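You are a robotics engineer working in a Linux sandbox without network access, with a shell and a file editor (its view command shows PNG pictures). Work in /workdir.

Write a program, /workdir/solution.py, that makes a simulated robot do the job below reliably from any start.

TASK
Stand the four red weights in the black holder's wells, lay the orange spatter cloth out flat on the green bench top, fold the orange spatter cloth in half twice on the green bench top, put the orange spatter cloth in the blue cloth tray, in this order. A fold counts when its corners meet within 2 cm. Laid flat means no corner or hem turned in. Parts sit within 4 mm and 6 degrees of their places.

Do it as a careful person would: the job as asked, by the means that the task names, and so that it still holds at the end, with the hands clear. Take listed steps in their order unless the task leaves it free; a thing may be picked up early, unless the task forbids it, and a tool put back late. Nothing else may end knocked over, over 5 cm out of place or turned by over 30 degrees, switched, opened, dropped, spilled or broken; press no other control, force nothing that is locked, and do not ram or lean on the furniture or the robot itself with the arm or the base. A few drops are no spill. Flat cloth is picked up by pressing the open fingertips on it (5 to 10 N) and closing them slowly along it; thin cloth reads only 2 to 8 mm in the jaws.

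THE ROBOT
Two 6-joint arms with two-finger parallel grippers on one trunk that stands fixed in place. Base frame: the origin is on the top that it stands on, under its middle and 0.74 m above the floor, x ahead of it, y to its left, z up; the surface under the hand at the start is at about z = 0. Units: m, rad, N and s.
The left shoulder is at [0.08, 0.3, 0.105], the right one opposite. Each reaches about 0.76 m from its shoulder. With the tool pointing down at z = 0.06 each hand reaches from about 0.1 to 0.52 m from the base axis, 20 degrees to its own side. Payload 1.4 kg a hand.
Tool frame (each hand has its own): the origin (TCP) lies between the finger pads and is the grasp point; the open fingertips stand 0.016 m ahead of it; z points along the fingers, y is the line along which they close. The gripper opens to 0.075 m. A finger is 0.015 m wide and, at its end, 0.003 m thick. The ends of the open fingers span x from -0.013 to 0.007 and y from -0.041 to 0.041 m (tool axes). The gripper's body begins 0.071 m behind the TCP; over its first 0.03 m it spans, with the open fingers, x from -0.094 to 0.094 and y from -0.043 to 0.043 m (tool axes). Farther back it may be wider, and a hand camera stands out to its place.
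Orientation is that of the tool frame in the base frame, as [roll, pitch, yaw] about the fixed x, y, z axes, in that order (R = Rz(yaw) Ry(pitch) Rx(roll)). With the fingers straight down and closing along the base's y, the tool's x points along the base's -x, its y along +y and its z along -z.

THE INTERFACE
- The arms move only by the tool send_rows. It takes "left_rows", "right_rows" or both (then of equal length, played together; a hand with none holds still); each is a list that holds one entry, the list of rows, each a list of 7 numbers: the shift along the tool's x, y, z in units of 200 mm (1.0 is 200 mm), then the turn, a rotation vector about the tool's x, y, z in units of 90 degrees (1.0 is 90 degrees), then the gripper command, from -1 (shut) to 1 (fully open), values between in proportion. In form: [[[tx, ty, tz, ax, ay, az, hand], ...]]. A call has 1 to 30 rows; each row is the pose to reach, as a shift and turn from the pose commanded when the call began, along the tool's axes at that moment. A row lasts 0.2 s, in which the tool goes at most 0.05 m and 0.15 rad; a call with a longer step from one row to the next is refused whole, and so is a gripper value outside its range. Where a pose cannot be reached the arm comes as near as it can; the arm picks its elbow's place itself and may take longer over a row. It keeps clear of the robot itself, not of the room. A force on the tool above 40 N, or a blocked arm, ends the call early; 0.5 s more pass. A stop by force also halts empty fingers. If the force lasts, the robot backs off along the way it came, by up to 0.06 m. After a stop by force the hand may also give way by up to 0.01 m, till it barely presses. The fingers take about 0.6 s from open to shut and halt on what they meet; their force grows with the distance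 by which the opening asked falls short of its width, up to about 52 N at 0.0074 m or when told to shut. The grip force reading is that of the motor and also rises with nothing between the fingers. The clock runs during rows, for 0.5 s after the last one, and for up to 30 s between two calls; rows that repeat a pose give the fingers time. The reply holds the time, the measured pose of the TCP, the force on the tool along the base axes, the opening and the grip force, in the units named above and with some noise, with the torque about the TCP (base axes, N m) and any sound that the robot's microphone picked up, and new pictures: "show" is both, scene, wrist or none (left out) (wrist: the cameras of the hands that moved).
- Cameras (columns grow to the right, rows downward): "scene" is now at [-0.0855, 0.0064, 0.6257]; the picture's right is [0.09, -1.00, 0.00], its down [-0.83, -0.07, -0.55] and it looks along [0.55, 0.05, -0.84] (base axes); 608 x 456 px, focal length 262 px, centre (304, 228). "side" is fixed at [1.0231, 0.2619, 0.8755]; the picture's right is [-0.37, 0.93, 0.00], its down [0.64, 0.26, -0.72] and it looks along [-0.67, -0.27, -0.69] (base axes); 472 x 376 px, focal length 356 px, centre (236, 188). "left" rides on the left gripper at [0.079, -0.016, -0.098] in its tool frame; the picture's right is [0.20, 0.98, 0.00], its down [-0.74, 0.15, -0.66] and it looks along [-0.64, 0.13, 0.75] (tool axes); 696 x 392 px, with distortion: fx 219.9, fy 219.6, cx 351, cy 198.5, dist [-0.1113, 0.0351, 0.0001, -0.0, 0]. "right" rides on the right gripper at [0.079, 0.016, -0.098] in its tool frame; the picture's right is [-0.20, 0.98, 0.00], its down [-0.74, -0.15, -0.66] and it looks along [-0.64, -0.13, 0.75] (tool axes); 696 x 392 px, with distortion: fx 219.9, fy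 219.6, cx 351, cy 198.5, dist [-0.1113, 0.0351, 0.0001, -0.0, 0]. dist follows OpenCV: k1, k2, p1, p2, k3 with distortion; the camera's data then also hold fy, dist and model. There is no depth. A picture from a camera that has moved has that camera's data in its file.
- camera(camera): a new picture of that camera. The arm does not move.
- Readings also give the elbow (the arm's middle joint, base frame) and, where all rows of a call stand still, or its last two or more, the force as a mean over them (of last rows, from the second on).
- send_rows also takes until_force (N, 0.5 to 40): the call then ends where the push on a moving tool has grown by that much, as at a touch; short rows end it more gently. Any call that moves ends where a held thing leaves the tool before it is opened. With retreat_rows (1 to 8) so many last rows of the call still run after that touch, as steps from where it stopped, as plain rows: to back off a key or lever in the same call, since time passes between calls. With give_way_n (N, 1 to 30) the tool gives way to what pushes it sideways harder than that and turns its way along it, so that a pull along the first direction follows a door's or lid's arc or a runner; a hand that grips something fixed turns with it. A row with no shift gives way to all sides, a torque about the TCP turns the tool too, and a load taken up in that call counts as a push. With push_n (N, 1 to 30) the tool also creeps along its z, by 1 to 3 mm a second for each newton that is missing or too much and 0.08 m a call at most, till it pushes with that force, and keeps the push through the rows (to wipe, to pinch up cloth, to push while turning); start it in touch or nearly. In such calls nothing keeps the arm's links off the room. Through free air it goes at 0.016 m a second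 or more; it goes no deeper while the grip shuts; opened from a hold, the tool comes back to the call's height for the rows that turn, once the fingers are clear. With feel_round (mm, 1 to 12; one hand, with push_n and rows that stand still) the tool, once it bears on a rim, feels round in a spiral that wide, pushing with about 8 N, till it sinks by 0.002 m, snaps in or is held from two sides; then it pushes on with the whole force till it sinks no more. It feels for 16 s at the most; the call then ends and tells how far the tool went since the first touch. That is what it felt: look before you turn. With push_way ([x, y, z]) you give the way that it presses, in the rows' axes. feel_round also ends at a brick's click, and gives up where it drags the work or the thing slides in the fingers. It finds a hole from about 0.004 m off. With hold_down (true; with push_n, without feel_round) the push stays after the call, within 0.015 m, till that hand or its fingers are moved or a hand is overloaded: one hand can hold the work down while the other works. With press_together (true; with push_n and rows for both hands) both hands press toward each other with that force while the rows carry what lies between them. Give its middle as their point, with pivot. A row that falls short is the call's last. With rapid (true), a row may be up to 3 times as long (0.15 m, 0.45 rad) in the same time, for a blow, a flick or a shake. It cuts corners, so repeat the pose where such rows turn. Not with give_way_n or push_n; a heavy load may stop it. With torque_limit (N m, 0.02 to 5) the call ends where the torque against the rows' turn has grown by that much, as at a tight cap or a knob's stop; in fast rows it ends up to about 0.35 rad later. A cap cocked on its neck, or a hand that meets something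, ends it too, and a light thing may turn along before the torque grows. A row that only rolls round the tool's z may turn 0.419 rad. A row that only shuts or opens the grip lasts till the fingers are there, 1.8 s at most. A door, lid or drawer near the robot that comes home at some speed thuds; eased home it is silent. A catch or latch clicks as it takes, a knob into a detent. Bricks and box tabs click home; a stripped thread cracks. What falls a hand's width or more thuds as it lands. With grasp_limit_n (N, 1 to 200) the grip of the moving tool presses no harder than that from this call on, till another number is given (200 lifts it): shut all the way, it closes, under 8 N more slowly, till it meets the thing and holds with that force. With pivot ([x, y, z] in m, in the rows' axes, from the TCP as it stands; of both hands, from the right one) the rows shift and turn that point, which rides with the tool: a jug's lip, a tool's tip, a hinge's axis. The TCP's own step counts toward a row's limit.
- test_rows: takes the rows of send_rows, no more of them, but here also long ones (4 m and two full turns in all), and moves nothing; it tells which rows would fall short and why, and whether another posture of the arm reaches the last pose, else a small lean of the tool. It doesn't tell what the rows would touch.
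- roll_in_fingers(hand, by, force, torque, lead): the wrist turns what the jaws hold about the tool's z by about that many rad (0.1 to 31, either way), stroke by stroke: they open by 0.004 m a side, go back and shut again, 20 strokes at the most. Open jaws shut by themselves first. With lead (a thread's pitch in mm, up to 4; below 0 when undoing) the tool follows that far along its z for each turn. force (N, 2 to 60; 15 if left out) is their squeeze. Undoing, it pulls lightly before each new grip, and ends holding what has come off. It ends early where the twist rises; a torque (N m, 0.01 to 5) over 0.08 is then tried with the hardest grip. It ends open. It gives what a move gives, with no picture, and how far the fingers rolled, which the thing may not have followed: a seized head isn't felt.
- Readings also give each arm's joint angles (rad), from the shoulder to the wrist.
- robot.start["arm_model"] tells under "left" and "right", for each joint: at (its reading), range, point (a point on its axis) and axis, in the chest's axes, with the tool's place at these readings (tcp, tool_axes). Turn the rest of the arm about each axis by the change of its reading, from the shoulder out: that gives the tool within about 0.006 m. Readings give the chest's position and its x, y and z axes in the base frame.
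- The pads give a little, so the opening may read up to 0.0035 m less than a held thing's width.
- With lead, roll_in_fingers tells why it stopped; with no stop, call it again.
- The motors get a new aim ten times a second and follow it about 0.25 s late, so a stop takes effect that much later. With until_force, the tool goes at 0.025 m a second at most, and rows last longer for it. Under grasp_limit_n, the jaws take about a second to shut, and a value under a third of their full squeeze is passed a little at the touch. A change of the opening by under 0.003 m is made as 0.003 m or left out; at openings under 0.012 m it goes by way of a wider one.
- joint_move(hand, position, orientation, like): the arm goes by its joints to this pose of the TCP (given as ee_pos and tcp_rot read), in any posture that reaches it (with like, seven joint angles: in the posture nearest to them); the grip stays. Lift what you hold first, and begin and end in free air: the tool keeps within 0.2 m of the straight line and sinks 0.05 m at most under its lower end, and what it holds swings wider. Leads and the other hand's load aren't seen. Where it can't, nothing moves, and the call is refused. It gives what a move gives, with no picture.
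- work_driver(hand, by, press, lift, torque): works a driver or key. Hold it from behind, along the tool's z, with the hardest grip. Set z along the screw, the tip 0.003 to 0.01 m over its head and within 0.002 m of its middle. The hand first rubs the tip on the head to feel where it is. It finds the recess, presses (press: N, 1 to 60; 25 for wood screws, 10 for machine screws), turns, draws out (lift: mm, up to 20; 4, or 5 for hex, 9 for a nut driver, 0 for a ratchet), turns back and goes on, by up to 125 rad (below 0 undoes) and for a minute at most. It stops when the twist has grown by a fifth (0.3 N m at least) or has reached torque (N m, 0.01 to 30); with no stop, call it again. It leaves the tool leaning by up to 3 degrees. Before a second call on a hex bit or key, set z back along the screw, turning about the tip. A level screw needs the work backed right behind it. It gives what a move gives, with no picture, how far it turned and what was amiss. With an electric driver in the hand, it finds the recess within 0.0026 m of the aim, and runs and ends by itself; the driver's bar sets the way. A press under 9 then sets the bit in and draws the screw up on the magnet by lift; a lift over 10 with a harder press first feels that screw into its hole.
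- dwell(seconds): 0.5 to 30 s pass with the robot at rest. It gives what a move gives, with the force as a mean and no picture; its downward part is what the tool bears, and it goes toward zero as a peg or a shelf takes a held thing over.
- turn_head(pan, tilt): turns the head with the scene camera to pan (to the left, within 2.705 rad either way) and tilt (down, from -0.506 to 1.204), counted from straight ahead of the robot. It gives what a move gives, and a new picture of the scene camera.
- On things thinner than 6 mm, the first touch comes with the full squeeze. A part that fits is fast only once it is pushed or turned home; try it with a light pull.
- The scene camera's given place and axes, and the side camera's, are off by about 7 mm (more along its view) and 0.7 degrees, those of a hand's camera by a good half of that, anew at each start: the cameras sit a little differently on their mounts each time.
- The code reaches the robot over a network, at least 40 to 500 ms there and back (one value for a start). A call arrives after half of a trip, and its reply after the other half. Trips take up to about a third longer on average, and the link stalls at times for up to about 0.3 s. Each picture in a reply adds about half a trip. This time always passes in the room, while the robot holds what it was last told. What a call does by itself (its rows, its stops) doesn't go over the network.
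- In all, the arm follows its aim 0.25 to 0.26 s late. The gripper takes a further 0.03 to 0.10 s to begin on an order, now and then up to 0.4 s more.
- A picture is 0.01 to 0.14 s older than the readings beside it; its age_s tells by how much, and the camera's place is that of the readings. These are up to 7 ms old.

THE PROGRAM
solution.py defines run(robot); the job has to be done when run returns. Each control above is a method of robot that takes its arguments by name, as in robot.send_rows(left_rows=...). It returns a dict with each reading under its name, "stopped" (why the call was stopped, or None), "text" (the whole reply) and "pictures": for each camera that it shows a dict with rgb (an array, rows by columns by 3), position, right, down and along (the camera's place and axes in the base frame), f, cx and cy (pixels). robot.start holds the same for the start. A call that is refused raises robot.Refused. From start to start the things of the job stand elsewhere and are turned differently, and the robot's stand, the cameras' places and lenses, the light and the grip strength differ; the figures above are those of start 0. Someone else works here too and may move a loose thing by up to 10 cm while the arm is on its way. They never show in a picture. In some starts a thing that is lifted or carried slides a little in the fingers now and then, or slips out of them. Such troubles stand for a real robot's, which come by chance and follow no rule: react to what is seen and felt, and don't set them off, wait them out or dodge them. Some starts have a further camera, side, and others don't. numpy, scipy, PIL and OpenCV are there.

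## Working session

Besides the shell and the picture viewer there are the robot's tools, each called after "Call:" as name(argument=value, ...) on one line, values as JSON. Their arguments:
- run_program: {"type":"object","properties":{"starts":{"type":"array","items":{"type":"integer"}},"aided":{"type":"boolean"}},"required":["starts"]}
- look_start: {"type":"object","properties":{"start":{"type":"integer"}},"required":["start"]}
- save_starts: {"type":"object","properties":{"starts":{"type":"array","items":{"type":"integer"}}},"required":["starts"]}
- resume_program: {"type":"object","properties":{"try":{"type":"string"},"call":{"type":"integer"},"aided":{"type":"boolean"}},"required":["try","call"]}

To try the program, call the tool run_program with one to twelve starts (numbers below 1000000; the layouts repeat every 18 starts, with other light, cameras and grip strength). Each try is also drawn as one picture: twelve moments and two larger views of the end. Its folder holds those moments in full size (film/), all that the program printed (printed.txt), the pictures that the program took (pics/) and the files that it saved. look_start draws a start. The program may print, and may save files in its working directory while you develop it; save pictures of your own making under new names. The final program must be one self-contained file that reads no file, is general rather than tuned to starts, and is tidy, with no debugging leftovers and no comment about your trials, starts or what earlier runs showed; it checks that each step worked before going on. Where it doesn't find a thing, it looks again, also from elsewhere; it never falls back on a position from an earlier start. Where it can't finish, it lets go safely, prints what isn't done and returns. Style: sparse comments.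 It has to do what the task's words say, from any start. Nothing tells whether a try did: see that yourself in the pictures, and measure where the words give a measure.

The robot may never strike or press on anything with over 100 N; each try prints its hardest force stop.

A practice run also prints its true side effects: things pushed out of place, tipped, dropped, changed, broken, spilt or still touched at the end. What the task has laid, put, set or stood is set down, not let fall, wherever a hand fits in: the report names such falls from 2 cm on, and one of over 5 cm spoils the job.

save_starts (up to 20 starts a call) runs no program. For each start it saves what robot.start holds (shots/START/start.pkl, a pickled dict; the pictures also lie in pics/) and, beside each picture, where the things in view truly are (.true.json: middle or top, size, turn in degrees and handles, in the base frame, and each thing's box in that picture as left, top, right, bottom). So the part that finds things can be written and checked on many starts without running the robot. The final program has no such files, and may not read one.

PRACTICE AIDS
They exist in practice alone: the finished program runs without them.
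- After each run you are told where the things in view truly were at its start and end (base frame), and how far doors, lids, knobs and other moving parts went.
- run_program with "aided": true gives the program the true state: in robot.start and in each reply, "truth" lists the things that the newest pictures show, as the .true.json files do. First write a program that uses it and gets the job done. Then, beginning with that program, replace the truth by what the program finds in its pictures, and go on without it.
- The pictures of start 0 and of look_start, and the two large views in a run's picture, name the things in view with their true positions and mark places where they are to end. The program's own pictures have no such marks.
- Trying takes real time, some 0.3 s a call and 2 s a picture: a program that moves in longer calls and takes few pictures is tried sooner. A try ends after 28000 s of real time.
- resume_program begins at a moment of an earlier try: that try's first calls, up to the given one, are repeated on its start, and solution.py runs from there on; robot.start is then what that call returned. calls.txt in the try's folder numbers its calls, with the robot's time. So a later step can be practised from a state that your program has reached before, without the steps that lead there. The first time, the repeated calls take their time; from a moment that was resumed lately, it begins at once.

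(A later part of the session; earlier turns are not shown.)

```bash
cd /workdir; cat src/6_cloth.py; cat src/7_main.py
```

```text
# ---------------------------------------------------------------- the cloth

HALF, NEARLY_OPEN = CLOTH_SIDE / 2, .55 * CLOTH_SIDE ** 2
WHOLE_RANGE = CLOTH_SIDE - .016, CLOTH_SIDE + .018
FOLDED_RANGE, PACKET_RANGE = (HALF - .035, HALF + .014), (HALF - .04, HALF + .025)
ONE_RIDGE = .0028  # a pinch that is thicker holds more than one layer

Grip = namedtuple('Grip', 'cost tip inward offset axes')


class Cloth:
    """Spreads, folds and stows the cloth; a picture after each step decides what comes next."""

    def __init__(self, rig, bench):
        self.rig, self.bench, self.hands = rig, bench, Hands(rig)
        self.folds = 0
        self.hem_tries = self.shifts = self.turned_corners = self.mishaps = 0
        self.missed, self.closed_side = [], np.pi

    def put_away(self):
        for _ in range(40):
            self.rig.park(*self.rig.arms)
            view, patch = self.find()
            sheet = Sheet(view, patch)
            if self.folds == 2 and self.is_stowed(patch, sheet):
                return
            try:
                self.advance(patch, sheet)
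                self.mishaps = 0
            except Stopped:
                self.mishaps += 1
                self.set_down()
        raise Unfinished('the cloth does not lie folded twice in the tray')

    def find(self):
        for heading in (None, 1., 1.9):
            if heading:
                self.rig.park(*self.rig.arms, heading=heading)
            view = self.bench.survey()
            for arm in self.rig.arms:
                arm.obstacles = self.bench.obstacles
            patch = Patch(view)
            if patch.area > .004 and (self.bench.tray_seen or self.folds < 2):
                return view, patch
        raise Unfinished('the cloth or the tray is not to be seen on the bench')

    def is_stowed(self, patch, sheet):
        return outside(self.bench.tray, TRAY.top[0], patch.rim).max() < .004 and sheet.measures(PACKET_RANGE, PACKET_RANGE, .02)

    def advance(self, patch, sheet):
        if self.mishaps >= 4:
            self.folds = self.shifts = self.mishaps = 0
            self.spread(patch)
        elif sheet.measures(WHOLE_RANGE, WHOLE_RANGE, .016):
            self.folds = 0
            if not self.shift(sheet) and not self.fold(sheet):
                self.spread(patch)
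        elif self.folds and sheet.is_about(FOLDED_RANGE, WHOLE_RANGE, .018):
            self.folds = 1
            if not self.turn_strip(sheet):
                self.fold(sheet)
        elif self.folds == 2 and sheet.measures(FOLDED_RANGE, FOLDED_RANGE, .022):
            if not self.line_up(sheet):
                self.stow(sheet)
        elif self.overhangs(patch) and self.shifts < 2:
            self.shifts += 1
            self.draw_back(patch)
        else:
            self.folds = self.shifts = 0
            self.spread(patch)

    def set_down(self):
        """After a mishap, lays what is still held back on the bench."""
        rig, hands = self.rig, self.hands
        held = [arm for arm in rig.arms if hands.holds(arm)]
        aloft = any(arm.pose[0][2] > .07 or arm.pose[0][0] > self.bench.edge for arm in held)
        keeper = max(held, key=lambda arm: -abs(arm.base[1] - self.place[1])) if aloft else None
        others = [arm for arm in rig.arms if arm is not keeper]
        rig.rise(*others)
        if keeper:
            rig.park(*others)
            hands.roll[keeper] = np.clip(-keeper.q[5] * keeper.axes[5] @ keeper.tcp_axes[:, 2], -1.6, 1.6)
            try:
                hands.carry({keeper: (at(self.place + [.08, 0], .42), None)},
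                            {keeper: (np.array([.24, self.place[1] + .04 * keeper.side, .035]), None)}, pace=.03)
                hands.let_go(keeper)
            except Stopped:
                rig.rise(keeper)
        rig.park(*rig.arms)

    @property
    def place(self):
        """Where the middle of the flat cloth belongs."""
        return np.array([self.bench.edge - HALF - .025, np.clip(0., *self.bench.lane(HALF + .035))])

    def shift(self, sheet):
        """Slides the flat cloth to its place, unless it is there or will not come nearer."""
        off = norm(sheet.corners - square(self.place, 0., CLOTH_SIDE)).max()
        tight = self.bench.room(sheet.corners) < 0 or sheet.corners[:, 0].max() > self.bench.edge - .004
        if off < (.02 if tight or self.mishaps else .08) or self.shifts >= 2:
            self.shifts = 0
            return False
        self.shifts += 1
        self.draw(at(sheet.centre, sheet.yaw), at(self.place, 0.))
        return True

    def draw(self, pose, goal):
        """Both hands press on near the hem that goes first."""
        way = 1 if goal[0] > pose[0] + .01 else -1
        spots = np.array([(way * (HALF - inset), aside) for inset in (.05, .075, .1, .13) for aside in (.11, .06, .16)])
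        self.hands.slide({arm: self.hands.stroke(arm, np.array([pose, goal]), spots * [1, arm.side]) for arm in self.rig.arms})

    # -------- spreading

    def spread(self, patch):
        """Two neighbouring corners come by way of two opposite ones: the lowest point of a hanging cloth is a corner."""
        hands, (x, y) = self.hands, self.place
        hem = self.hem_corners(patch) if self.hem_tries < 3 else None
        self.hem_tries = self.hem_tries + 1 if hem else 0
        if hem:
            self.take(hem)
        else:
            arm = self.take_tip(patch)
            for _ in range(4):
                self.take_far_end(arm)
                span = hands.stretch(x, y, .34)
                if span > 1.16 * CLOTH_SIDE:
                    break
                hands.let_go(arm)
                self.rig.park(arm)
                arm = self.rig.other(arm)
            else:
                raise Stopped('opposite corners were not found')
            self.take_apex(arm, min(span - .005, .495))
        span = hands.stretch(x - .02, y, .42)
        if not .72 * CLOTH_SIDE < span < 1.07 * CLOTH_SIDE:
            raise Stopped('these are not neighbouring corners')
        self.lay_out(span - .005)

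    def grip_near(self, arm, tip, inward, flat):
        """The best pinch at a tip. A flat corner creases best alongside a hem; after a miss the other way is tried."""
        misses = sum(norm(tip - other) < .03 for other in self.missed)
        flat, deeper, options = flat != misses % 2, .005 * min(3, misses), []
        for twist in np.pi * arm.side * np.array((.25, .75) if flat else (0., 1.)):
            ridge = np.sign(np.cos(twist)) * towards(bearing(inward) + twist)
            offset = (.041 + deeper) * inward - .012 * ridge if flat else (.035 + deeper) * inward
            cost, axes = self.hands.stance(arm, tip + offset, bearing(inward) + twist, .15 if flat else .6)
            fingers = tip + offset + np.outer([-.03, 0, .03], across(ridge))
            walls = min(outside(self.bench.holder, HOLDER.top[0], fingers).min(), self.bench.edge + .005 - fingers[:, 0].max(),
                        np.abs(outside(self.bench.tray, TRAY.top[0] - .006, fingers)).min())
            options.append(Grip(cost + 3 * (walls < .004) + 2 * misses, tip, inward, offset, axes))
        return min(options, key=lambda grip: grip.cost)

    def hem_corners(self, patch):
        """The far corners of a cloth that lies nearly open, or else its near ones."""
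        options = []
        for ahead in (1, -1) if patch.area > NEARLY_OPEN else ():
            tips = {arm: patch.rim[np.argmax(patch.rim @ [ahead, arm.side])] for arm in self.rig.arms}
            span = norm(np.subtract(*tips.values()))
            if -.025 < span - CLOTH_SIDE < .03:
                grips = {arm: self.grip_near(arm, tip, patch.inward(tip), True) for arm, tip in tips.items()}
                liking = ahead * (-1 if self.hem_tries == 2 else 1)
                options.append((20 * abs(span - CLOTH_SIDE) - liking + sum(grip.cost for grip in grips.values()), grips))
        cost, grips = min(options, key=lambda option: option[0], default=(np.inf, None))
        return grips if cost < 3.5 else None

    def take_tip(self, patch):
        """Of a cloth that lies nearly open, the near corners are the least likely to be twisted."""
        middle, flat = patch.points.mean(0), patch.area > NEARLY_OPEN
        tips = sorted(((fill - 2 * norm(tip - middle) + .4 * flat * tip[0], tip, patch.inward(tip)) for tip, fill in patch.tips()),
                      key=lambda option: option[0])[:5] + [(1., middle, towards(0.))]
        options = [(rank + .08 * (arm is self.bench.holder_arm), arm, self.grip_near(arm, tip, inward, flat))
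                   for rank, tip, inward in tips for arm in self.rig.arms]
        _, arm, grip = min(options, key=lambda option: option[0] + .15 * option[2].cost)
        self.take({arm: grip})
        return arm

    def take(self, grips, jaw=.04, thickest=.02):
        """Pinches just inside each tip, as the hand's own picture shows it."""
        hands = self.hands
        self.missed += [grip.tip for grip in grips.values()]
        if any(grip.axes is None for grip in grips.values()):
            raise Stopped('out of reach')
        poses = {arm: (grip.tip + grip.offset, grip.axes) for arm, grip in grips.items()}
        for arm, view in hands.hover(poses).items():
            grip = grips[arm]
            patch = Patch(view, grip.tip, (.11, .11))
            if not len(patch.points) or norm(patch.points - poses[arm][0]).min() > .02:
                raise Stopped('the cloth is not where it was')
            tips = [tip for tip, _ in patch.tips() if norm(tip - grip.tip) < .03 and patch.inward(tip) @ grip.inward > .5]
            if tips:
                tip = min(tips, key=lambda tip: norm(tip - grip.tip))
                change = bearing(patch.inward(tip)) - bearing(grip.inward)
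                poses[arm] = tip + turn(UP * change)[:2, :2] @ grip.offset, grip.axes
            hands.twist[arm] = bearing(-grip.axes[:, 0]) - bearing(grip.inward)
        hands.pinch(poses, jaw, widths=(.0003, thickest))
        del self.missed[-len(grips):]

    def take_second(self, arm, tip, patch, flat, *pinch):
        """Takes a tip while the other hand holds on; tells whether that worked."""
        rig = self.rig
        try:
            self.take({arm: self.grip_near(arm, tip, patch.inward(tip), flat)}, *pinch)
            return True
        except Stopped:
            self.hands.confirm([rig.other(arm)])
            if arm.adrift or arm.goal[0][2] < .1:
                rig.rise(arm)
                rig.park(arm)
            return False

    def take_far_end(self, arm):
        """Lets the cloth hang from one hand and draws it out along the bench; the other hand takes its end."""
        hands, length = self.hands, .55
        x = self.bench.edge - .04 * (arm is self.bench.tray_arm)
        top = np.array([x - .17, np.clip(self.place[1], -.04, .07) - .1 * arm.side, .52])
        hands.carry({arm: (at(.7 * arm.goal[0] + .3 * top, .22), None)})
        for attempt in range(4):
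            end = np.array([x - .08, top[1] + .95 * length * arm.side, .33 * length])
            hands.carry({arm: (top, None)}, rest=4)
            hands.carry({arm: (at(top, .93 * length), None)}, {arm: (end, -arm.side * np.pi / 2)}, rest=1)
            patch = Patch(self.rig.look())
            rim = patch.rim[(end[1] - patch.rim[:, 1]) * arm.side > .18]
            if len(rim):
                tip = rim[np.argmax(norm(rim - end[:2]))]
                if self.take_second(self.rig.other(arm), tip, patch, attempt % 2):
                    return
            length = np.clip(norm(at(tip, 0) - end) if len(rim) else 0., .34, .55)
        raise Stopped('no second corner could be taken')

    def take_apex(self, first, span):
        """Draws the doubled triangle in over the bench's edge; one hand lets go and takes the upper corner at its apex."""
        hands, edge, y = self.hands, self.bench.edge, self.place[1]
        arm = min(self.rig.arms, key=lambda arm: abs(arm.base[1] - y + .03) + .1 * (arm is first))
        y = np.clip(y, -.1, .14) - .02 * arm.side
        hands.carry_both([(edge - .03, .33), (edge + .035, .28), (edge + .035, .19)], y, span, pace=.03, rest=2)
        hands.carry_both([(edge - .06, .12), (.25, .1)], y, span, pace=.03)
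        hands.carry({arm: (np.array([.23, y + .11 * arm.side, .04]), None)})
        hands.let_go(arm)
        self.rig.park(arm)
        for jaw in .04, .03, .024, .03:
            patch = Patch(self.rig.look())
            rim = patch.rim[(np.abs(patch.rim[:, 1] - y) < .2) & (norm(patch.rim - self.rig.other(arm).goal[0][:2]) > .22)]
            if len(rim) and self.take_second(arm, rim[np.argmax(rim[:, 0])], patch, True, jaw, ONE_RIDGE):
                return
        raise Stopped('the third corner could not be taken')

    def lay_out(self, span):
        """Swings the lower hem in and lays the cloth away from it, so that the held corners drop over the bench's edge."""
        hands, edge, y = self.hands, self.bench.edge, self.place[1]
        x = max(edge - .335, .24)
        swing = [(x + .08, .435), (x + .04, .44), (x, .44), (x, .41), (x + .02, .37)]
        for attempt in range(3):
            down = np.linspace((x + .05, .33), (edge - .01, .08), 11), np.linspace((edge, .065), (edge + .07 - .02 * attempt, .035), 4)
            hands.carry_both([(x + .12, .435)], y, span, .7, pace=.025, rest=4)
            hands.carry_both(np.vstack([swing, *down]), y, span, .7, pace=.06, rapid=True, rest=1)
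            patch = Patch(self.rig.look(), (edge - .25, y), (.24, .35))
            if patch.area > .25 * CLOTH_SIDE ** 2:
                hem = self.near_hem(patch, y)
                if hem.max() < edge - .285 or attempt and np.median(hem) < edge - .265 and patch.area > .5 * CLOTH_SIDE ** 2:
                    return hands.let_go(*self.rig.arms)
        raise Stopped('the cloth has not opened')

    @staticmethod
    def near_hem(patch, y):
        return np.array([patch.points[np.abs(patch.points[:, 1] - y - aside) < .004, 0].min(initial=1.)
                         for aside in np.linspace(-.12, .12, 13)])

    def overhangs(self, patch):
        at_edge = patch.rim[patch.rim[:, 0] > self.bench.edge - .008, 1]
        return patch.area > .4 * CLOTH_SIDE ** 2 and len(at_edge) > 0 and np.ptp(at_edge) > .2

    def draw_back(self, patch):
        y = np.percentile(patch.points[:, 1], [3, 97]).mean()
        hem = self.near_hem(patch, y)
        yaw = np.clip(np.median(hem[:7] - hem[6:]) / .12, -.2, .2)
        self.draw(np.array([np.percentile(hem, 60) + HALF, y, yaw]), at(self.place - [.015, 0], 0.))

    # -------- folding: lifted by its middle line, the cloth hangs with its corners together

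    def fold(self, sheet):
        """Folds the cloth across its yaw, unless the hands' pictures show a corner turned in."""
        hands, grips = self.hands, {}
        least = hands.least_lean(sheet.widths.mean())
        for arm in self.rig.arms:
            point = self.side_middle(arm, sheet)
            grips[arm] = point, hands.upright(arm, point, sheet.yaw - arm.side * np.pi / 2, least)
        views = hands.hover({arm: (point + [0, .012 * arm.side], R) for arm, (point, R) in grips.items()})
        for arm, (point, R) in grips.items():
            grips[arm] = point - sheet.drift(views[arm], self.bench.boxes), R
        if not self.folds and max(sheet.turned_in(views[arm], k + arm.side + 1)
                                  for arm in views for k in (0, 1)) > .0125 + .002 * self.turned_corners:
            self.turned_corners += 1
            return False
        jaw, force = (OPEN, 15.) if self.folds else (.05, 40.)
        hands.pinch(grips, jaw, (force,), misses=lambda: self.misses(sheet))
        left, right = map(hands.standing, self.rig.arms)
        span, middle = norm(left - right) + .01, (left + right) / 2
        hands.together(hands.abreast(at(middle + [.02, 0], .12), sheet.yaw, span, 0., .02),
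                       hands.abreast(at(middle + [.05, 0], .27), 0., span, .3))
        self.folds, self.closed_side = self.folds + 1, np.pi
        self.lay_fold(span, middle[1])
        return True

    def side_middle(self, arm, sheet):
        """The upper layers of the second fold are left a little longer, since the pinch that stows them draws them in."""
        right, left = sheet.corners[:2].mean(0), sheet.corners[2:].mean(0)
        middle, bow = (left, sheet.bows[2]) if arm.side > 0 else (right, sheet.bows[0])
        return middle + arm.side * (.018 - bow) * unit(right - left) - .003 * self.folds * towards(sheet.yaw)

    def misses(self, sheet):
        view = self.rig.look()
        if not sheet.lies_still(view):
            raise Stopped('the cloth is not where it was')
        points = {arm: self.hands.standing(arm, view) for arm in self.rig.arms}
        return {arm: self.side_middle(arm, sheet) - point for arm, point in points.items() if point is not None}

    def lay_fold(self, span, y):
        """Draws the hanging halves in over the bench's edge, which keeps their hems from turning under."""
        hands, edge = self.hands, self.bench.edge

        def steps(*path):
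            return [hands.abreast([edge + x, y, z], 0., span, tilt, pace) for x, z, tilt, pace in path]

        hands.together(*steps((-.075, .27, .5, .03), (.035, .25, .7, .03), (.04, .13, .7, .03)), rest=2)
        hands.together(*steps((-.025, .05, .7, .02), (-.115, .035, .6, .02), (-.235, .025, .5, .02), (-.265, .02, .5, .01)), rest=1)
        away = steps((-.295, .028, .5, .008), (-.295, .07, .5, .04))
        self.rig.move({arm: [Step(jaw=arm.width * 2.5 + .01), *(step[arm] for step in away)] for arm in self.rig.arms}, rest=0)

    def turn_strip(self, sheet):
        """Turns the strip lengthwise, unless it lies so; the hands then stand abreast for the second fold too."""
        rig, hands, bench = self.rig, self.hands, self.bench
        axis = (sheet.yaw + np.pi / 2 * (sheet.widths[0] > sheet.depths[0])) % np.pi
        if np.sin(axis) < .2 + .1 * self.shifts and sheet.corners[:, 0].max() < bench.edge + .005 * self.shifts:
            self.shifts = 0
            return False
        self.shifts += 1
        options, shares = [], np.linspace(0, 1, 9)[:, None]
        for far, ahead, aside in itertools.product(rig.arms, (0., .03), (0., .025, -.025)):
            start = at(sheet.centre, axis - np.pi * (far is rig.right))
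            goal = np.array([self.place[0], np.clip(-.05 * far.side, *bench.lane(HALF / 2 + .035, .07)), 0.])
            path = start + shares * (goal - start) + np.sin(np.pi * shares) * [ahead, aside, 0]
            room = min(bench.room(cloth_outline(square(pose, pose[2], (CLOTH_SIDE, HALF)))[1][:, :2]) for pose in path[1:])
            options.append((abs(start[2]) + ahead + abs(aside) - 30 * min(room, .008) + 30 * goal[1] * far.side, far, path))
        for _, far, path in sorted(options, key=lambda option: option[0]):
            strokes = {far: hands.stroke(far, path, [(.12, 0.), (.1, 0.), (.08, 0.)]),
                       rig.other(far): hands.stroke(rig.other(far), path, [(-.13, 0.), (-.11, 0.), (-.09, 0.)], .4)}
            if all(strokes.values()):
                break
        hands.slide(strokes)
        return True

    # -------- into the tray

    @property
    def way_in(self):
        return nearest_side(self.bench.tray[2], self.bench.tray_arm.side * np.pi / 2)

    def line_up(self, sheet):
        """Turns and slides the packet till its last fold faces the tray squarely, unless it does."""
        arm, way = self.bench.tray_arm, towards(self.way_in)
        self.closed_side = nearest_side(sheet.yaw, self.closed_side)
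        angle = wrap(self.way_in - self.closed_side)
        goal = self.bench.tray[:2] - .3 * way
        goal[0] = np.clip(goal[0], .29, self.bench.edge - .15)
        if abs(angle) < .2 and abs((goal - sheet.centre) @ across(way)) < .05 or self.shifts >= 3:
            self.shifts = 0
            return False
        self.shifts += 1
        path = np.linspace(at(sheet.centre, 0.), at(goal, angle), 5)
        self.hands.slide({arm: self.hands.stroke(arm, path, [(0., 0.)])}, OPEN)
        self.closed_side += angle
        return True

    def stow(self, sheet):
        """Pinches all layers at the leading side and trails them over the rim; tilted fingers keep that side from rolling under."""
        rig, hands, bench, arm = self.rig, self.hands, self.bench, self.bench.tray_arm

        def step(point, way, height, tilt=0., pace=.02):
            upright = hands.upright(arm, point, bearing(way) - arm.side * np.pi / 2)
            options = [turn(at(across(way), 0) * -less) @ upright for less in np.linspace(tilt, 0, 6)]
            R = next((R for R in options if arm.reaches(hands.touching(point, R, height), R)), upright)
            return Step(hands.touching(point, R, height), R, press=0., pace=pace)

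        lead = towards(self.closed_side)
        point = sheet.centre + (np.sort((sheet.corners - sheet.centre) @ lead)[2:].mean() - .052) * lead
        R = step(point, lead, 0.).R
        view = hands.hover({arm: (point, R)}, .06)[arm]
        point = point - sheet.drift(view, bench.boxes)
        hands.pinch({arm: (point, R)}, OPEN, (20.,), widths=(.004, .03))
        steps, higher = [step(point + .02 * lead, lead, .035, .3, .01)], 0.
        bench.survey()
        for ahead in -.2, -.15, -.115, -.08:
            tray, way = bench.tray, towards(self.way_in)
            rig.go(arm, *steps, step(tray[:2] + ahead * way, way, .095 + higher, .6))
            hands.confirm([arm])
            bench.survey()
            steps, higher = [], min(higher + .04 * (norm(bench.tray[:2] - tray[:2]) > .006), .12)
        path = (-.035, .045, .6), (.015, .014, .6, .012), (.027, .006, 0., .006)
        rig.go(arm, *(step(bench.tray[:2] + ahead * way, way, *rest) for ahead, *rest in path), Step(press=7., rows=2))
        hands.confirm([arm])
        end = arm.goal[0] + at(.034 * way, 0)
        rig.go(arm, Step(end, jaw=OPEN, rows=10), Step(press=0.), Step(end + .06 * UP, pace=.015))


def run(robot):
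    rig = Rig(robot)
    bench = Bench(rig)
    cloth = Cloth(rig, bench)
    left_to_do = ['stand the weights in the wells', 'spread the cloth, fold it twice and put it in the tray']
    try:
        bench.calibrate()
        weights = Weights(rig, bench)
        weights.stand_all()
        left_to_do.pop(0)
        cloth.put_away()
        left_to_do = ['stand the weights in the wells again']
        weights.stand_all()
        print('Done.')
    except (Unfinished, Stopped) as problem:
        print(f'Stopped: {problem}. Not done: {"; ".join(left_to_do)}.')
        try:
            cloth.set_down()
        except Stopped as problem:
            print(f'The hands could not be parked: {problem}.')
```

```bash
cd /workdir; cat src/2_vision.py src/2_vision_cloth.py
```

```text
# ---------------------------------------------------------------- pictures

class View:
    """A picture with its colour classes and its camera's corrected pose."""

    def __init__(self, picture, arm=None):
        self.rgb = picture['rgb']
        self.focal = np.array([picture['f'], picture.get('fy', picture['f'])])
        self.centre = np.array([picture['cx'], picture['cy']]) - .5
        self.bend = picture.get('dist', (0., 0.))[:2]
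        if arm:
            self.q = arm.q
            self.mount(arm)
        else:
            self.place = np.array(picture['position'])
            self.axes = Rotation.from_matrix([picture[k] for k in ('right', 'down', 'along')]).as_matrix()
        self.classify()

    def classify(self):
        """Colours are balanced on the bench's green; at a glancing angle the cloth looks pale."""
        r, g, b = cv2.GaussianBlur(self.rgb.astype(np.float32), (0, 0), .7).transpose(2, 0, 1)
        warm, cold, level = (r - g) / (r + g + 10), (b - g) / (b + g + 10), 90.
        bench = (warm < -.07) & (cold < .03) & (g > 30)
        if bench.sum() > 3000:
            warm, cold, level = warm - np.median(warm[bench]) - .13, cold - np.median(cold[bench]) - .095, np.median(g[bench])
        green, red = (warm < -.08) & (cold < .08), (warm > .35) & (cold > -.17)
        pale = (warm > .08) & (cold < -.4 * warm) & (r > 1.3 * level) & (cv2.dilate(red.astype(np.uint8), np.ones((9, 9))) == 0)
        grey, dim = (np.abs(warm) < .1) & (np.abs(cold) < .17), green & (g < .5 * level)
        self.masks = {'green': green, 'bench': green & ~dim, 'blue': (warm < -.1) & (cold > .12), 'red': red, 'grey': grey,
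                      'orange': (warm > .14) & (cold < -.17) | pale, 'black': grey & (r + g + b < 390) | dim,
                      'ground': (warm < -.04) | (warm < .06) & (g > level)}
        self.contrast = {'blue': g - b, 'red': g - r, 'orange': g - r, 'grey': g - r, 'black': 1.7 * g - r}

    def mount(self, arm, error=None):
        self.hand = p, R = arm.true(self.q, error)[:2]
        self.place, self.axes = p + R @ arm.lens_place, arm.lens_turn @ R.T

    def corrected(self, error):
        view = object.__new__(View)
        view.__dict__.update(self.__dict__)
        view.place, view.axes = self.place + error[3:] @ self.axes, turn(error[:3]) @ self.axes
        return view

    def project(self, points):
        local = (points - self.place) @ self.axes.T
        flat = local[..., :2] / np.maximum(local[..., 2:], 1e-3)
        r2 = (flat ** 2).sum(-1, keepdims=True)
        return flat * (1 + self.bend[0] * r2 + self.bend[1] * r2 ** 2) * self.focal + self.centre

    def rays(self, pixels):
        flat = seen = (pixels - self.centre) / self.focal
        for _ in range(10):
            r2 = (flat ** 2).sum(-1, keepdims=True)
            flat = seen / (1 + self.bend[0] * r2 + self.bend[1] * r2 ** 2)
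        return np.concatenate([flat, np.ones_like(flat[..., :1])], -1) @ self.axes

    def on_level(self, pixels, z=0.):
        rays = self.rays(pixels)
        return (self.place + rays * (z - self.place[2]) / np.minimum(rays[..., 2:], -1e-3))[..., :2]

    def blobs(self, colour, least):
        count, labels, stats, _ = cv2.connectedComponentsWithStats(self.masks[colour].astype(np.uint8))
        return [np.argwhere(labels == k)[:, ::-1] for k in range(1, count) if stats[k, cv2.CC_STAT_AREA] >= least]


class Chart:
    """A picture seen from above, on one level."""

    def __init__(self, view, z=0., cell=.005, low=(-.1, -.85), high=(.8, .85)):
        self.view, self.low, self.cell = view, np.array(low), cell
        x, y = (np.arange(a, b, cell) for a, b in zip(low, high))
        points = np.stack(np.broadcast_arrays(x[None], y[:, None], z), -1)
        self.pixels = np.clip(view.project(points), -9999, 9999).astype(np.float32)

    def __getitem__(self, colour):
        return cv2.remap(self.view.masks[colour].astype(np.float32), self.pixels, None, cv2.INTER_LINEAR)

    def points(self, cells):
        return self.low + self.cell * np.asarray(cells)

    def cells(self, points):
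        return (points - self.low) / self.cell

    def room(self, free, points):
        """How far the points lie inside a mask."""
        mask = np.pad(free[1:-1, 1:-1].astype(np.uint8), 1)
        return self.cell * sample(cv2.distanceTransform(mask, cv2.DIST_L2, 5), self.cells(points))


def sample(image, pixels):
    return map_coordinates(image.astype(np.float32), [pixels[..., 1], pixels[..., 0]], order=1)


Box = namedtuple('Box', 'colour top foot height')
HOLDER = Box('black', np.array([.1435, .1435]), np.array([.1435, .1435]), .017)
TRAY = Box('blue', np.array([.281, .281]), np.array([.274, .274]), .026)
PLATE = Box('grey', np.array([.07, .198]), np.array([.07, .198]), .002)
WELL_PITCH, WELL_FLOOR = .073, .005
DISC_RADIUS, DISC_HEIGHT, KNOB_HEIGHT, KNOB_WIDTH = .02, .012, .043, .021
WEIGHT_PARTS = ((-.006, .0205), (.006, .0205), (.01, .009)), ((.02, .0105), (.04, .0105))  # heights and radii
CLOTH_SIDE = .41
RED_BLEED = .8  # pixels by which red spreads beyond its edges


def wells_of(holder):
    return square(holder, holder[2], WELL_PITCH)


def box_outline(box, pose, eye, level=0.):
    """Colour, points and anticlockwise tangents of a box's outline as seen from the eye."""
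    points, tangents = [], []
    for k in range(4):
        out = towards(pose[2] + k * np.pi / 2)
        beyond = (eye[:2] - pose[:2]) @ out - box.top[k % 2] / 2
        shows_foot = beyond * box.height / (eye[2] - box.height) > (box.top - box.foot)[k % 2] / 2
        size, z = (box.foot, 0.) if shows_foot else (box.top, box.height)
        along = np.linspace(-.42, .42, 20)[:, None] * size[1 - k % 2] * across(out)
        points.append(np.c_[pose[:2] + out * size[k % 2] / 2 + along, np.full(20, z + level)])
        tangents.append(np.tile(at(across(out), 0), (20, 1)))
    return box.colour, np.vstack(points), np.vstack(tangents)


def disc_outline(foot, eye, sunk=False):
    low, high = np.linspace(-1.3, 1.3, 15), np.linspace(1.75, 2.2, 3)
    rim = towards(bearing(eye - foot) + np.r_[low, high, -high]).T
    points = np.c_[DISC_RADIUS * rim, np.r_[np.full(15, sunk * DISC_HEIGHT), np.full(6, DISC_HEIGHT)]]
    return 'red', foot + points, np.c_[across(rim), np.zeros(len(rim))]


def cloth_outline(corners, bows=np.zeros(4), shares=np.linspace(.04, .96, 30)):
    hems = np.roll(corners, -1, 0) - corners
    bulges = np.sin(np.pi * shares)[:, None] * (bows[:, None] * across(unit(hems)))[:, None]
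    points = (corners[:, None] + shares[:, None] * hems[:, None] - bulges).reshape(-1, 2)
    tangents = np.repeat(unit(hems), len(shares), 0)
    return 'orange', np.c_[points, np.full(len(points), .002)], np.c_[tangents, np.zeros(len(points))]


def outline_pixels(view, outline):
    pixels = view.project(outline[1])
    return pixels, across(unit(view.project(outline[1] + 1e-4 * outline[2]) - pixels))


def borders(view, colour):
    return view.masks[colour], ~view.masks['red'] if colour == 'red' else view.masks['ground' if colour == 'orange' else 'bench']


def best_shift(view, outline, reach):
    pixels, normals = outline_pixels(view, outline)
    steps = np.arange(-reach, reach + 1, 2)
    shifts = np.array(list(itertools.product(steps, steps)))
    inside, outside = borders(view, outline[0])
    score = sum((sample(inside, pixels + shifts[:, None] - d * normals)
                 * sample(outside, pixels + shifts[:, None] + d * normals)).sum(1) for d in (4, 8))
    return shifts[np.argmax(score - .05 * norm(shifts))]


def find_edges(view, outline, reach, shift=0):
    pixels, normals = outline_pixels(view, outline)
    pixels = pixels + shift
    steps = np.arange(-reach - 3, reach + 3.01, .5)
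    lines = pixels[:, None] + steps[None, :, None] * normals[:, None]
    inside, outside = (sample(mask, lines) > .7 for mask in borders(view, outline[0]))
    profile = sample(view.contrast[outline[0]], lines)
    slope = profile[:, 2:] - profile[:, :-2]
    valid = slope[:, 5:-5] * inside[:, :-12] * outside[:, 12:]
    near = valid.argmax(1)[:, None] + 5 + np.arange(-4, 5)
    weight = np.maximum(np.take_along_axis(slope, near, 1), 0) ** 2 + 1e-9
    offset = (weight * steps[1:-1][near]).sum(1) / weight.sum(1) - RED_BLEED * (outline[0] == 'red')
    limits = np.array(view.rgb.shape[1::-1]) - 1
    seen = ((lines[:, [0, -1]] > 0) & (lines[:, [0, -1]] < limits)).all((1, 2))
    return pixels + offset[:, None] * normals, normals, seen & (valid.max(1) > 2)


def fit_outlines(sights, guess, spread, reaches, search=0):
    """Fits the numbers that sights(x) turns into (view, outline) pairs; also counts each outline's matches."""
    x = guess = np.array(guess, float)
    for reach in reaches:
        found = [find_edges(view, outline, reach, best_shift(view, outline, search) if search else 0)
                 for view, outline in sights(x)]
        search, soft = 0, max(.4, reach / 3)

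        def misses(x):
            return [((view.project(outline[1]) - pixels) * normals).sum(1)[good]
                    for (view, outline), (pixels, normals, good) in zip(sights(x), found)]

        def cost(z):
            miss = np.concatenate(misses(guess + z * spread))
            return np.r_[np.sign(miss) * soft * np.sqrt(np.log1p((miss / (soft * stretch)) ** 2)) * stretch, .6 * z]

        for stretch in (10, 1) if reach > 6 else (1,):
            x = guess + spread * least_squares(cost, (x - guess) / spread, max_nfev=8).x
    return x, [int((np.abs(miss) < max(1.2, .4 * reaches[-1])).sum()) for miss in misses(x)]


def find_box(view, box):
    """Rough pose of a square thing on the bench, or None."""
    chart = Chart(view, box.height / 2)
    inside, green = chart[box.colour], chart['green']
    half, best = box.top[0] / 2, (0, None)
    steps = np.arange(-int(1.6 * half / chart.cell), int(1.6 * half / chart.cell) + 1) * chart.cell
    for yaw in np.arange(-np.pi / 4, np.pi / 4, .07):
        x, y = np.meshgrid(steps, steps)
        out = np.maximum(np.abs(x * np.cos(yaw) + y * np.sin(yaw)), np.abs(y * np.cos(yaw) - x * np.sin(yaw))) - half
        core, ring = (out < 0) * 1., ((out > .002) & (out < .022)) * 1.
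        filled = cv2.filter2D(inside, -1, core / core.sum()) - 2 * cv2.filter2D(green, -1, core / core.sum())
        score = np.maximum(filled, 0) * cv2.filter2D(green, -1, ring / ring.sum())
        if score.max() > best[0]:
            best = score.max(), np.r_[chart.points(np.unravel_index(score.argmax(), score.shape)[::-1]), yaw]
    return best[1] if best[0] > .15 else None


def posture_of(view, xy, ground):
    """The middle of a fallen weight's disc and its axis, by the silhouette that fits best."""
    blob = min(view.blobs('red', 120), key=lambda blob: norm(view.on_level(blob.mean(0), .015) - xy))
    origin, ring = np.round(blob.mean(0)) - 80, towards(np.arange(0, 2 * np.pi, .3)).T
    red, bare = (cv2.getRectSubPix(view.masks[colour].astype(np.uint8), (161, 161), (origin + 80).tolist()) > 0
                 for colour in ('red', 'bench'))

    def silhouette(points):
        hull = cv2.convexHull(np.round(16 * (view.project(points) - origin)).astype(np.int32))
        return cv2.fillConvexPoly(np.zeros(red.shape, np.uint8), hull, 1, shift=4) > 0

    options = []
    for tilt, heading in [(0., 0.), *itertools.product((.4, .9, 1.5, 1.88, 2.35), np.arange(0, 2 * np.pi, .16))]:
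        axes = turn(tilt * at(across(towards(heading)), 0)).T
        parts = [np.vstack([height * axes[2] + radius * ring @ axes[:2] for height, radius in part]) for part in WEIGHT_PARTS]
        z = ground - np.vstack(parts)[:, 2].min()
        centre = at(view.on_level(blob.mean(0), z), z)
        for _ in range(2):
            disc, knob = (silhouette(centre + part) for part in parts)
            disc &= ~(knob & (axes[2] @ (view.place - centre) > 0))
            score = (disc & red).sum() / (disc | red).sum() - .3 * bare[knob].mean()
            shift = blob.mean(0) - origin - np.argwhere(disc).mean(0)[::-1]
            centre = at(view.on_level(view.project(centre) + shift, z), z)
        options.append((score, centre, axes[2]))
    return max(options, key=lambda option: option[0])[1:]


def find_fingertip(view, expected):
    """The pixel of a fingertip in front of a plain coloured ground, or None."""
    x, y = np.round(expected).astype(int) - 26
    patch = cv2.GaussianBlur(view.rgb[y:y + 56, x:x + 52].astype(np.float32), (0, 0), .8)
    chroma = patch - patch.mean(2, keepdims=True)
    contrast = chroma @ unit(np.median(chroma[:30].reshape(-1, 3), 0))
    ground, finger = np.percentile(contrast, 60), np.percentile(contrast[-10:], 8)
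    if ground - finger < 7:
        return None
    mask = cv2.resize(contrast, None, fx=4, fy=4, interpolation=cv2.INTER_CUBIC) < (ground + finger) / 2
    _, labels, stats, _ = cv2.connectedComponentsWithStats(mask.astype(np.uint8))
    rows, columns = np.nonzero(labels == 1 + stats[1:, cv2.CC_STAT_AREA].argmax())
    top = rows.min()
    if top < 12 or top > 175 or not (14 < (rows == top + 16).sum() < 56 and (rows == top + 48).sum() < 95):
        return None
    return np.array([x + (columns[rows < top + 6].mean() - 1.5) / 4, y + (top - 1.5) / 4])


def find_toe(view, expected, way):
    """Where the end of a finger meets the cloth that it presses on, or None; the way leads from the cloth into the finger."""
    ahead, aside = np.arange(-.036, .03, .001), np.arange(-.024, .025, .002)
    points = expected + ahead[None, :, None] * way + aside[:, None, None] * across(way)
    pixels = view.project(np.insert(points, 2, .002, -1))
    red, cloth, bench = (sample(image, pixels) for image in (view.rgb[..., 0], view.masks['orange'], view.masks['green']))
    if (cloth[:, :8] > .9).mean() < .25:
        return None
    level = (np.median(red[cloth > .9]) + np.percentile(red, 15)) / 2
    lines, first = np.arange(len(aside)), np.clip((red < level).argmax(1), 6, len(ahead) - 9)
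    before, after = red[lines, first - 1], red[lines, first]
    good = (cloth[lines, first - 6] > .5) & ((cloth + bench)[lines, first + 8] < .5) & (after < level)
    ends = np.where(good, ahead[first] - .001 * np.clip((level - after) / np.maximum(before - after, 1e-3), 0, 1), 1.)
    end = np.convolve(ends, np.ones(3) / 3, 'valid').min()
    return expected + end * way + aside[ends < end + .003].mean() * across(way) if end < .02 else None


class Patch:
    """The cloth's silhouette on one level, as far as a picture shows it."""

    def __init__(self, view, centre=(.35, 0.), half=(.45, .8), z=.002):
        self.chart = chart = Chart(view, z, .002, np.subtract(centre, half), np.add(centre, half))
        count, labels, stats, _ = cv2.connectedComponentsWithStats((chart['orange'] > .5).astype(np.uint8))
        areas = stats[:, cv2.CC_STAT_AREA] * (np.arange(count) > 0)
        self.mask = (areas >= max(.15 * areas.max(), 40))[labels].astype(np.uint8)
        self.points = chart.points(np.argwhere(self.mask)[:, ::-1])
        self.area = len(self.points) * chart.cell ** 2
        contours = cv2.findContours(self.mask, cv2.RETR_EXTERNAL, cv2.CHAIN_APPROX_NONE)[0]
        self.cells = np.vstack([np.zeros((0, 1, 2), int), *contours])[:, 0]
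        self.rim = chart.points(self.cells)

    def inward(self, point, radius=.045):
        return unit(self.points[norm(self.points - point) < radius].mean(0) - point)

    def tips(self):
        """The points that stick out, each with the share of cloth round it: a quarter at a right angle."""
        x, y = self.cells.T
        fills = []
        for size in (21, 41):
            disc = cv2.getStructuringElement(cv2.MORPH_ELLIPSE, (size, size)).astype(np.float32)
            fills.append(cv2.filter2D(self.mask.astype(np.float32), -1, disc / disc.sum())[y, x])
        fill, tips = np.mean(fills, 0), []
        for k in np.argsort(fill):
            if fill[k] < .42 and fill[k] <= fill[norm(self.rim - self.rim[k]) < .025].min() and all(
                    norm(self.rim[k] - tip) > .025 for tip, _ in tips):
                tips.append((self.rim[k], fill[k]))
        return tips


class Sheet:
    """The cloth as a quadrilateral with bowed hems; its depth runs along its yaw, its width across."""

    def __init__(self, view, patch):
        centre, size, angle = cv2.minAreaRect(patch.rim.astype(np.float32))
        quarters = round(angle / 90)
        box = square(np.array(centre), np.radians(angle - 90 * quarters), size[::-1] if quarters % 2 else size)
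        x = fit_outlines(lambda x: [(view, cloth_outline(x[:8].reshape(4, 2), x[8:]))], np.r_[box.ravel(), np.zeros(4)],
                         np.repeat([.01, .006], [8, 4]), (5, 3, 2))[0]
        self.corners, self.bows = corners, bows = x[:8].reshape(4, 2), x[8:]
        hems = np.roll(corners, -1, 0) - corners
        self.depths, self.widths = norm(hems[::2]), norm(hems[1::2])
        self.centre, self.yaw = corners.mean(0), bearing(hems[0] - hems[2] - across(hems[1] - hems[3]))
        outline = cloth_outline(corners, bows, np.linspace(0, 1, 100))[1][:, :2]
        gaps = norm(outline[:, None] - patch.rim)
        rounding = .008 * (norm(outline[:, None] - corners).min(1) < .02)
        self.flaw = max(gaps.min(0).max(), (gaps.min(1) - rounding).max(), np.abs(bows).max())

    def measures(self, depth, width, flaw):
        return (self.flaw < flaw and depth[0] < self.depths.min() and self.depths.max() < depth[1]
                and width[0] < self.widths.min() and self.widths.max() < width[1])

    def is_about(self, short, long, flaw):
        return self.measures(short, long, flaw) or self.measures(long, short, flaw)

    def turned_in(self, view, k):
        """How much is missing of a corner's right angle, in a hand's picture."""
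        corner = self.corners[k]
        rim = (Patch(view, corner, (.09, .09)).rim - corner) @ np.linalg.inv(unit(corner - self.corners[[k - 1, k - 3]]))
        if not len(rim):
            return np.inf
        rim = rim[norm(rim - rim[rim.sum(1).argmax()]) < .045]
        return (rim.max(0).sum() - rim.sum(1).max()) / np.sqrt(2)

    def lies_still(self, view):
        shift, counts = fit_outlines(lambda x: [(view, cloth_outline(self.corners + x, self.bows))], np.zeros(2), .005, (4, 2))
        return counts[0] >= 35 and norm(shift) < .005

    def drift(self, view, boxes):
        """How far the fingertips truly lie from where they are reckoned to be, by their hand's picture."""
        outlines = [cloth_outline(self.corners, self.bows)] + [box_outline(box, pose, view.place) for box, pose in boxes]
        x, counts = fit_outlines(lambda x: [(view.corrected(x), outline) for outline in outlines], np.zeros(6),
                                 np.repeat([.015, .012], 3), (20, 10, 6))
        seen, tip = view.corrected(x), view.hand[0] + TIP * view.hand[1][:, 2]
        drift = (seen.place + view.axes @ (tip - view.place) @ seen.axes - tip)[:2]
        if counts[0] < 20 or norm(drift) > .035:
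            raise Stopped('the cloth is not where it was')
        return drift
```

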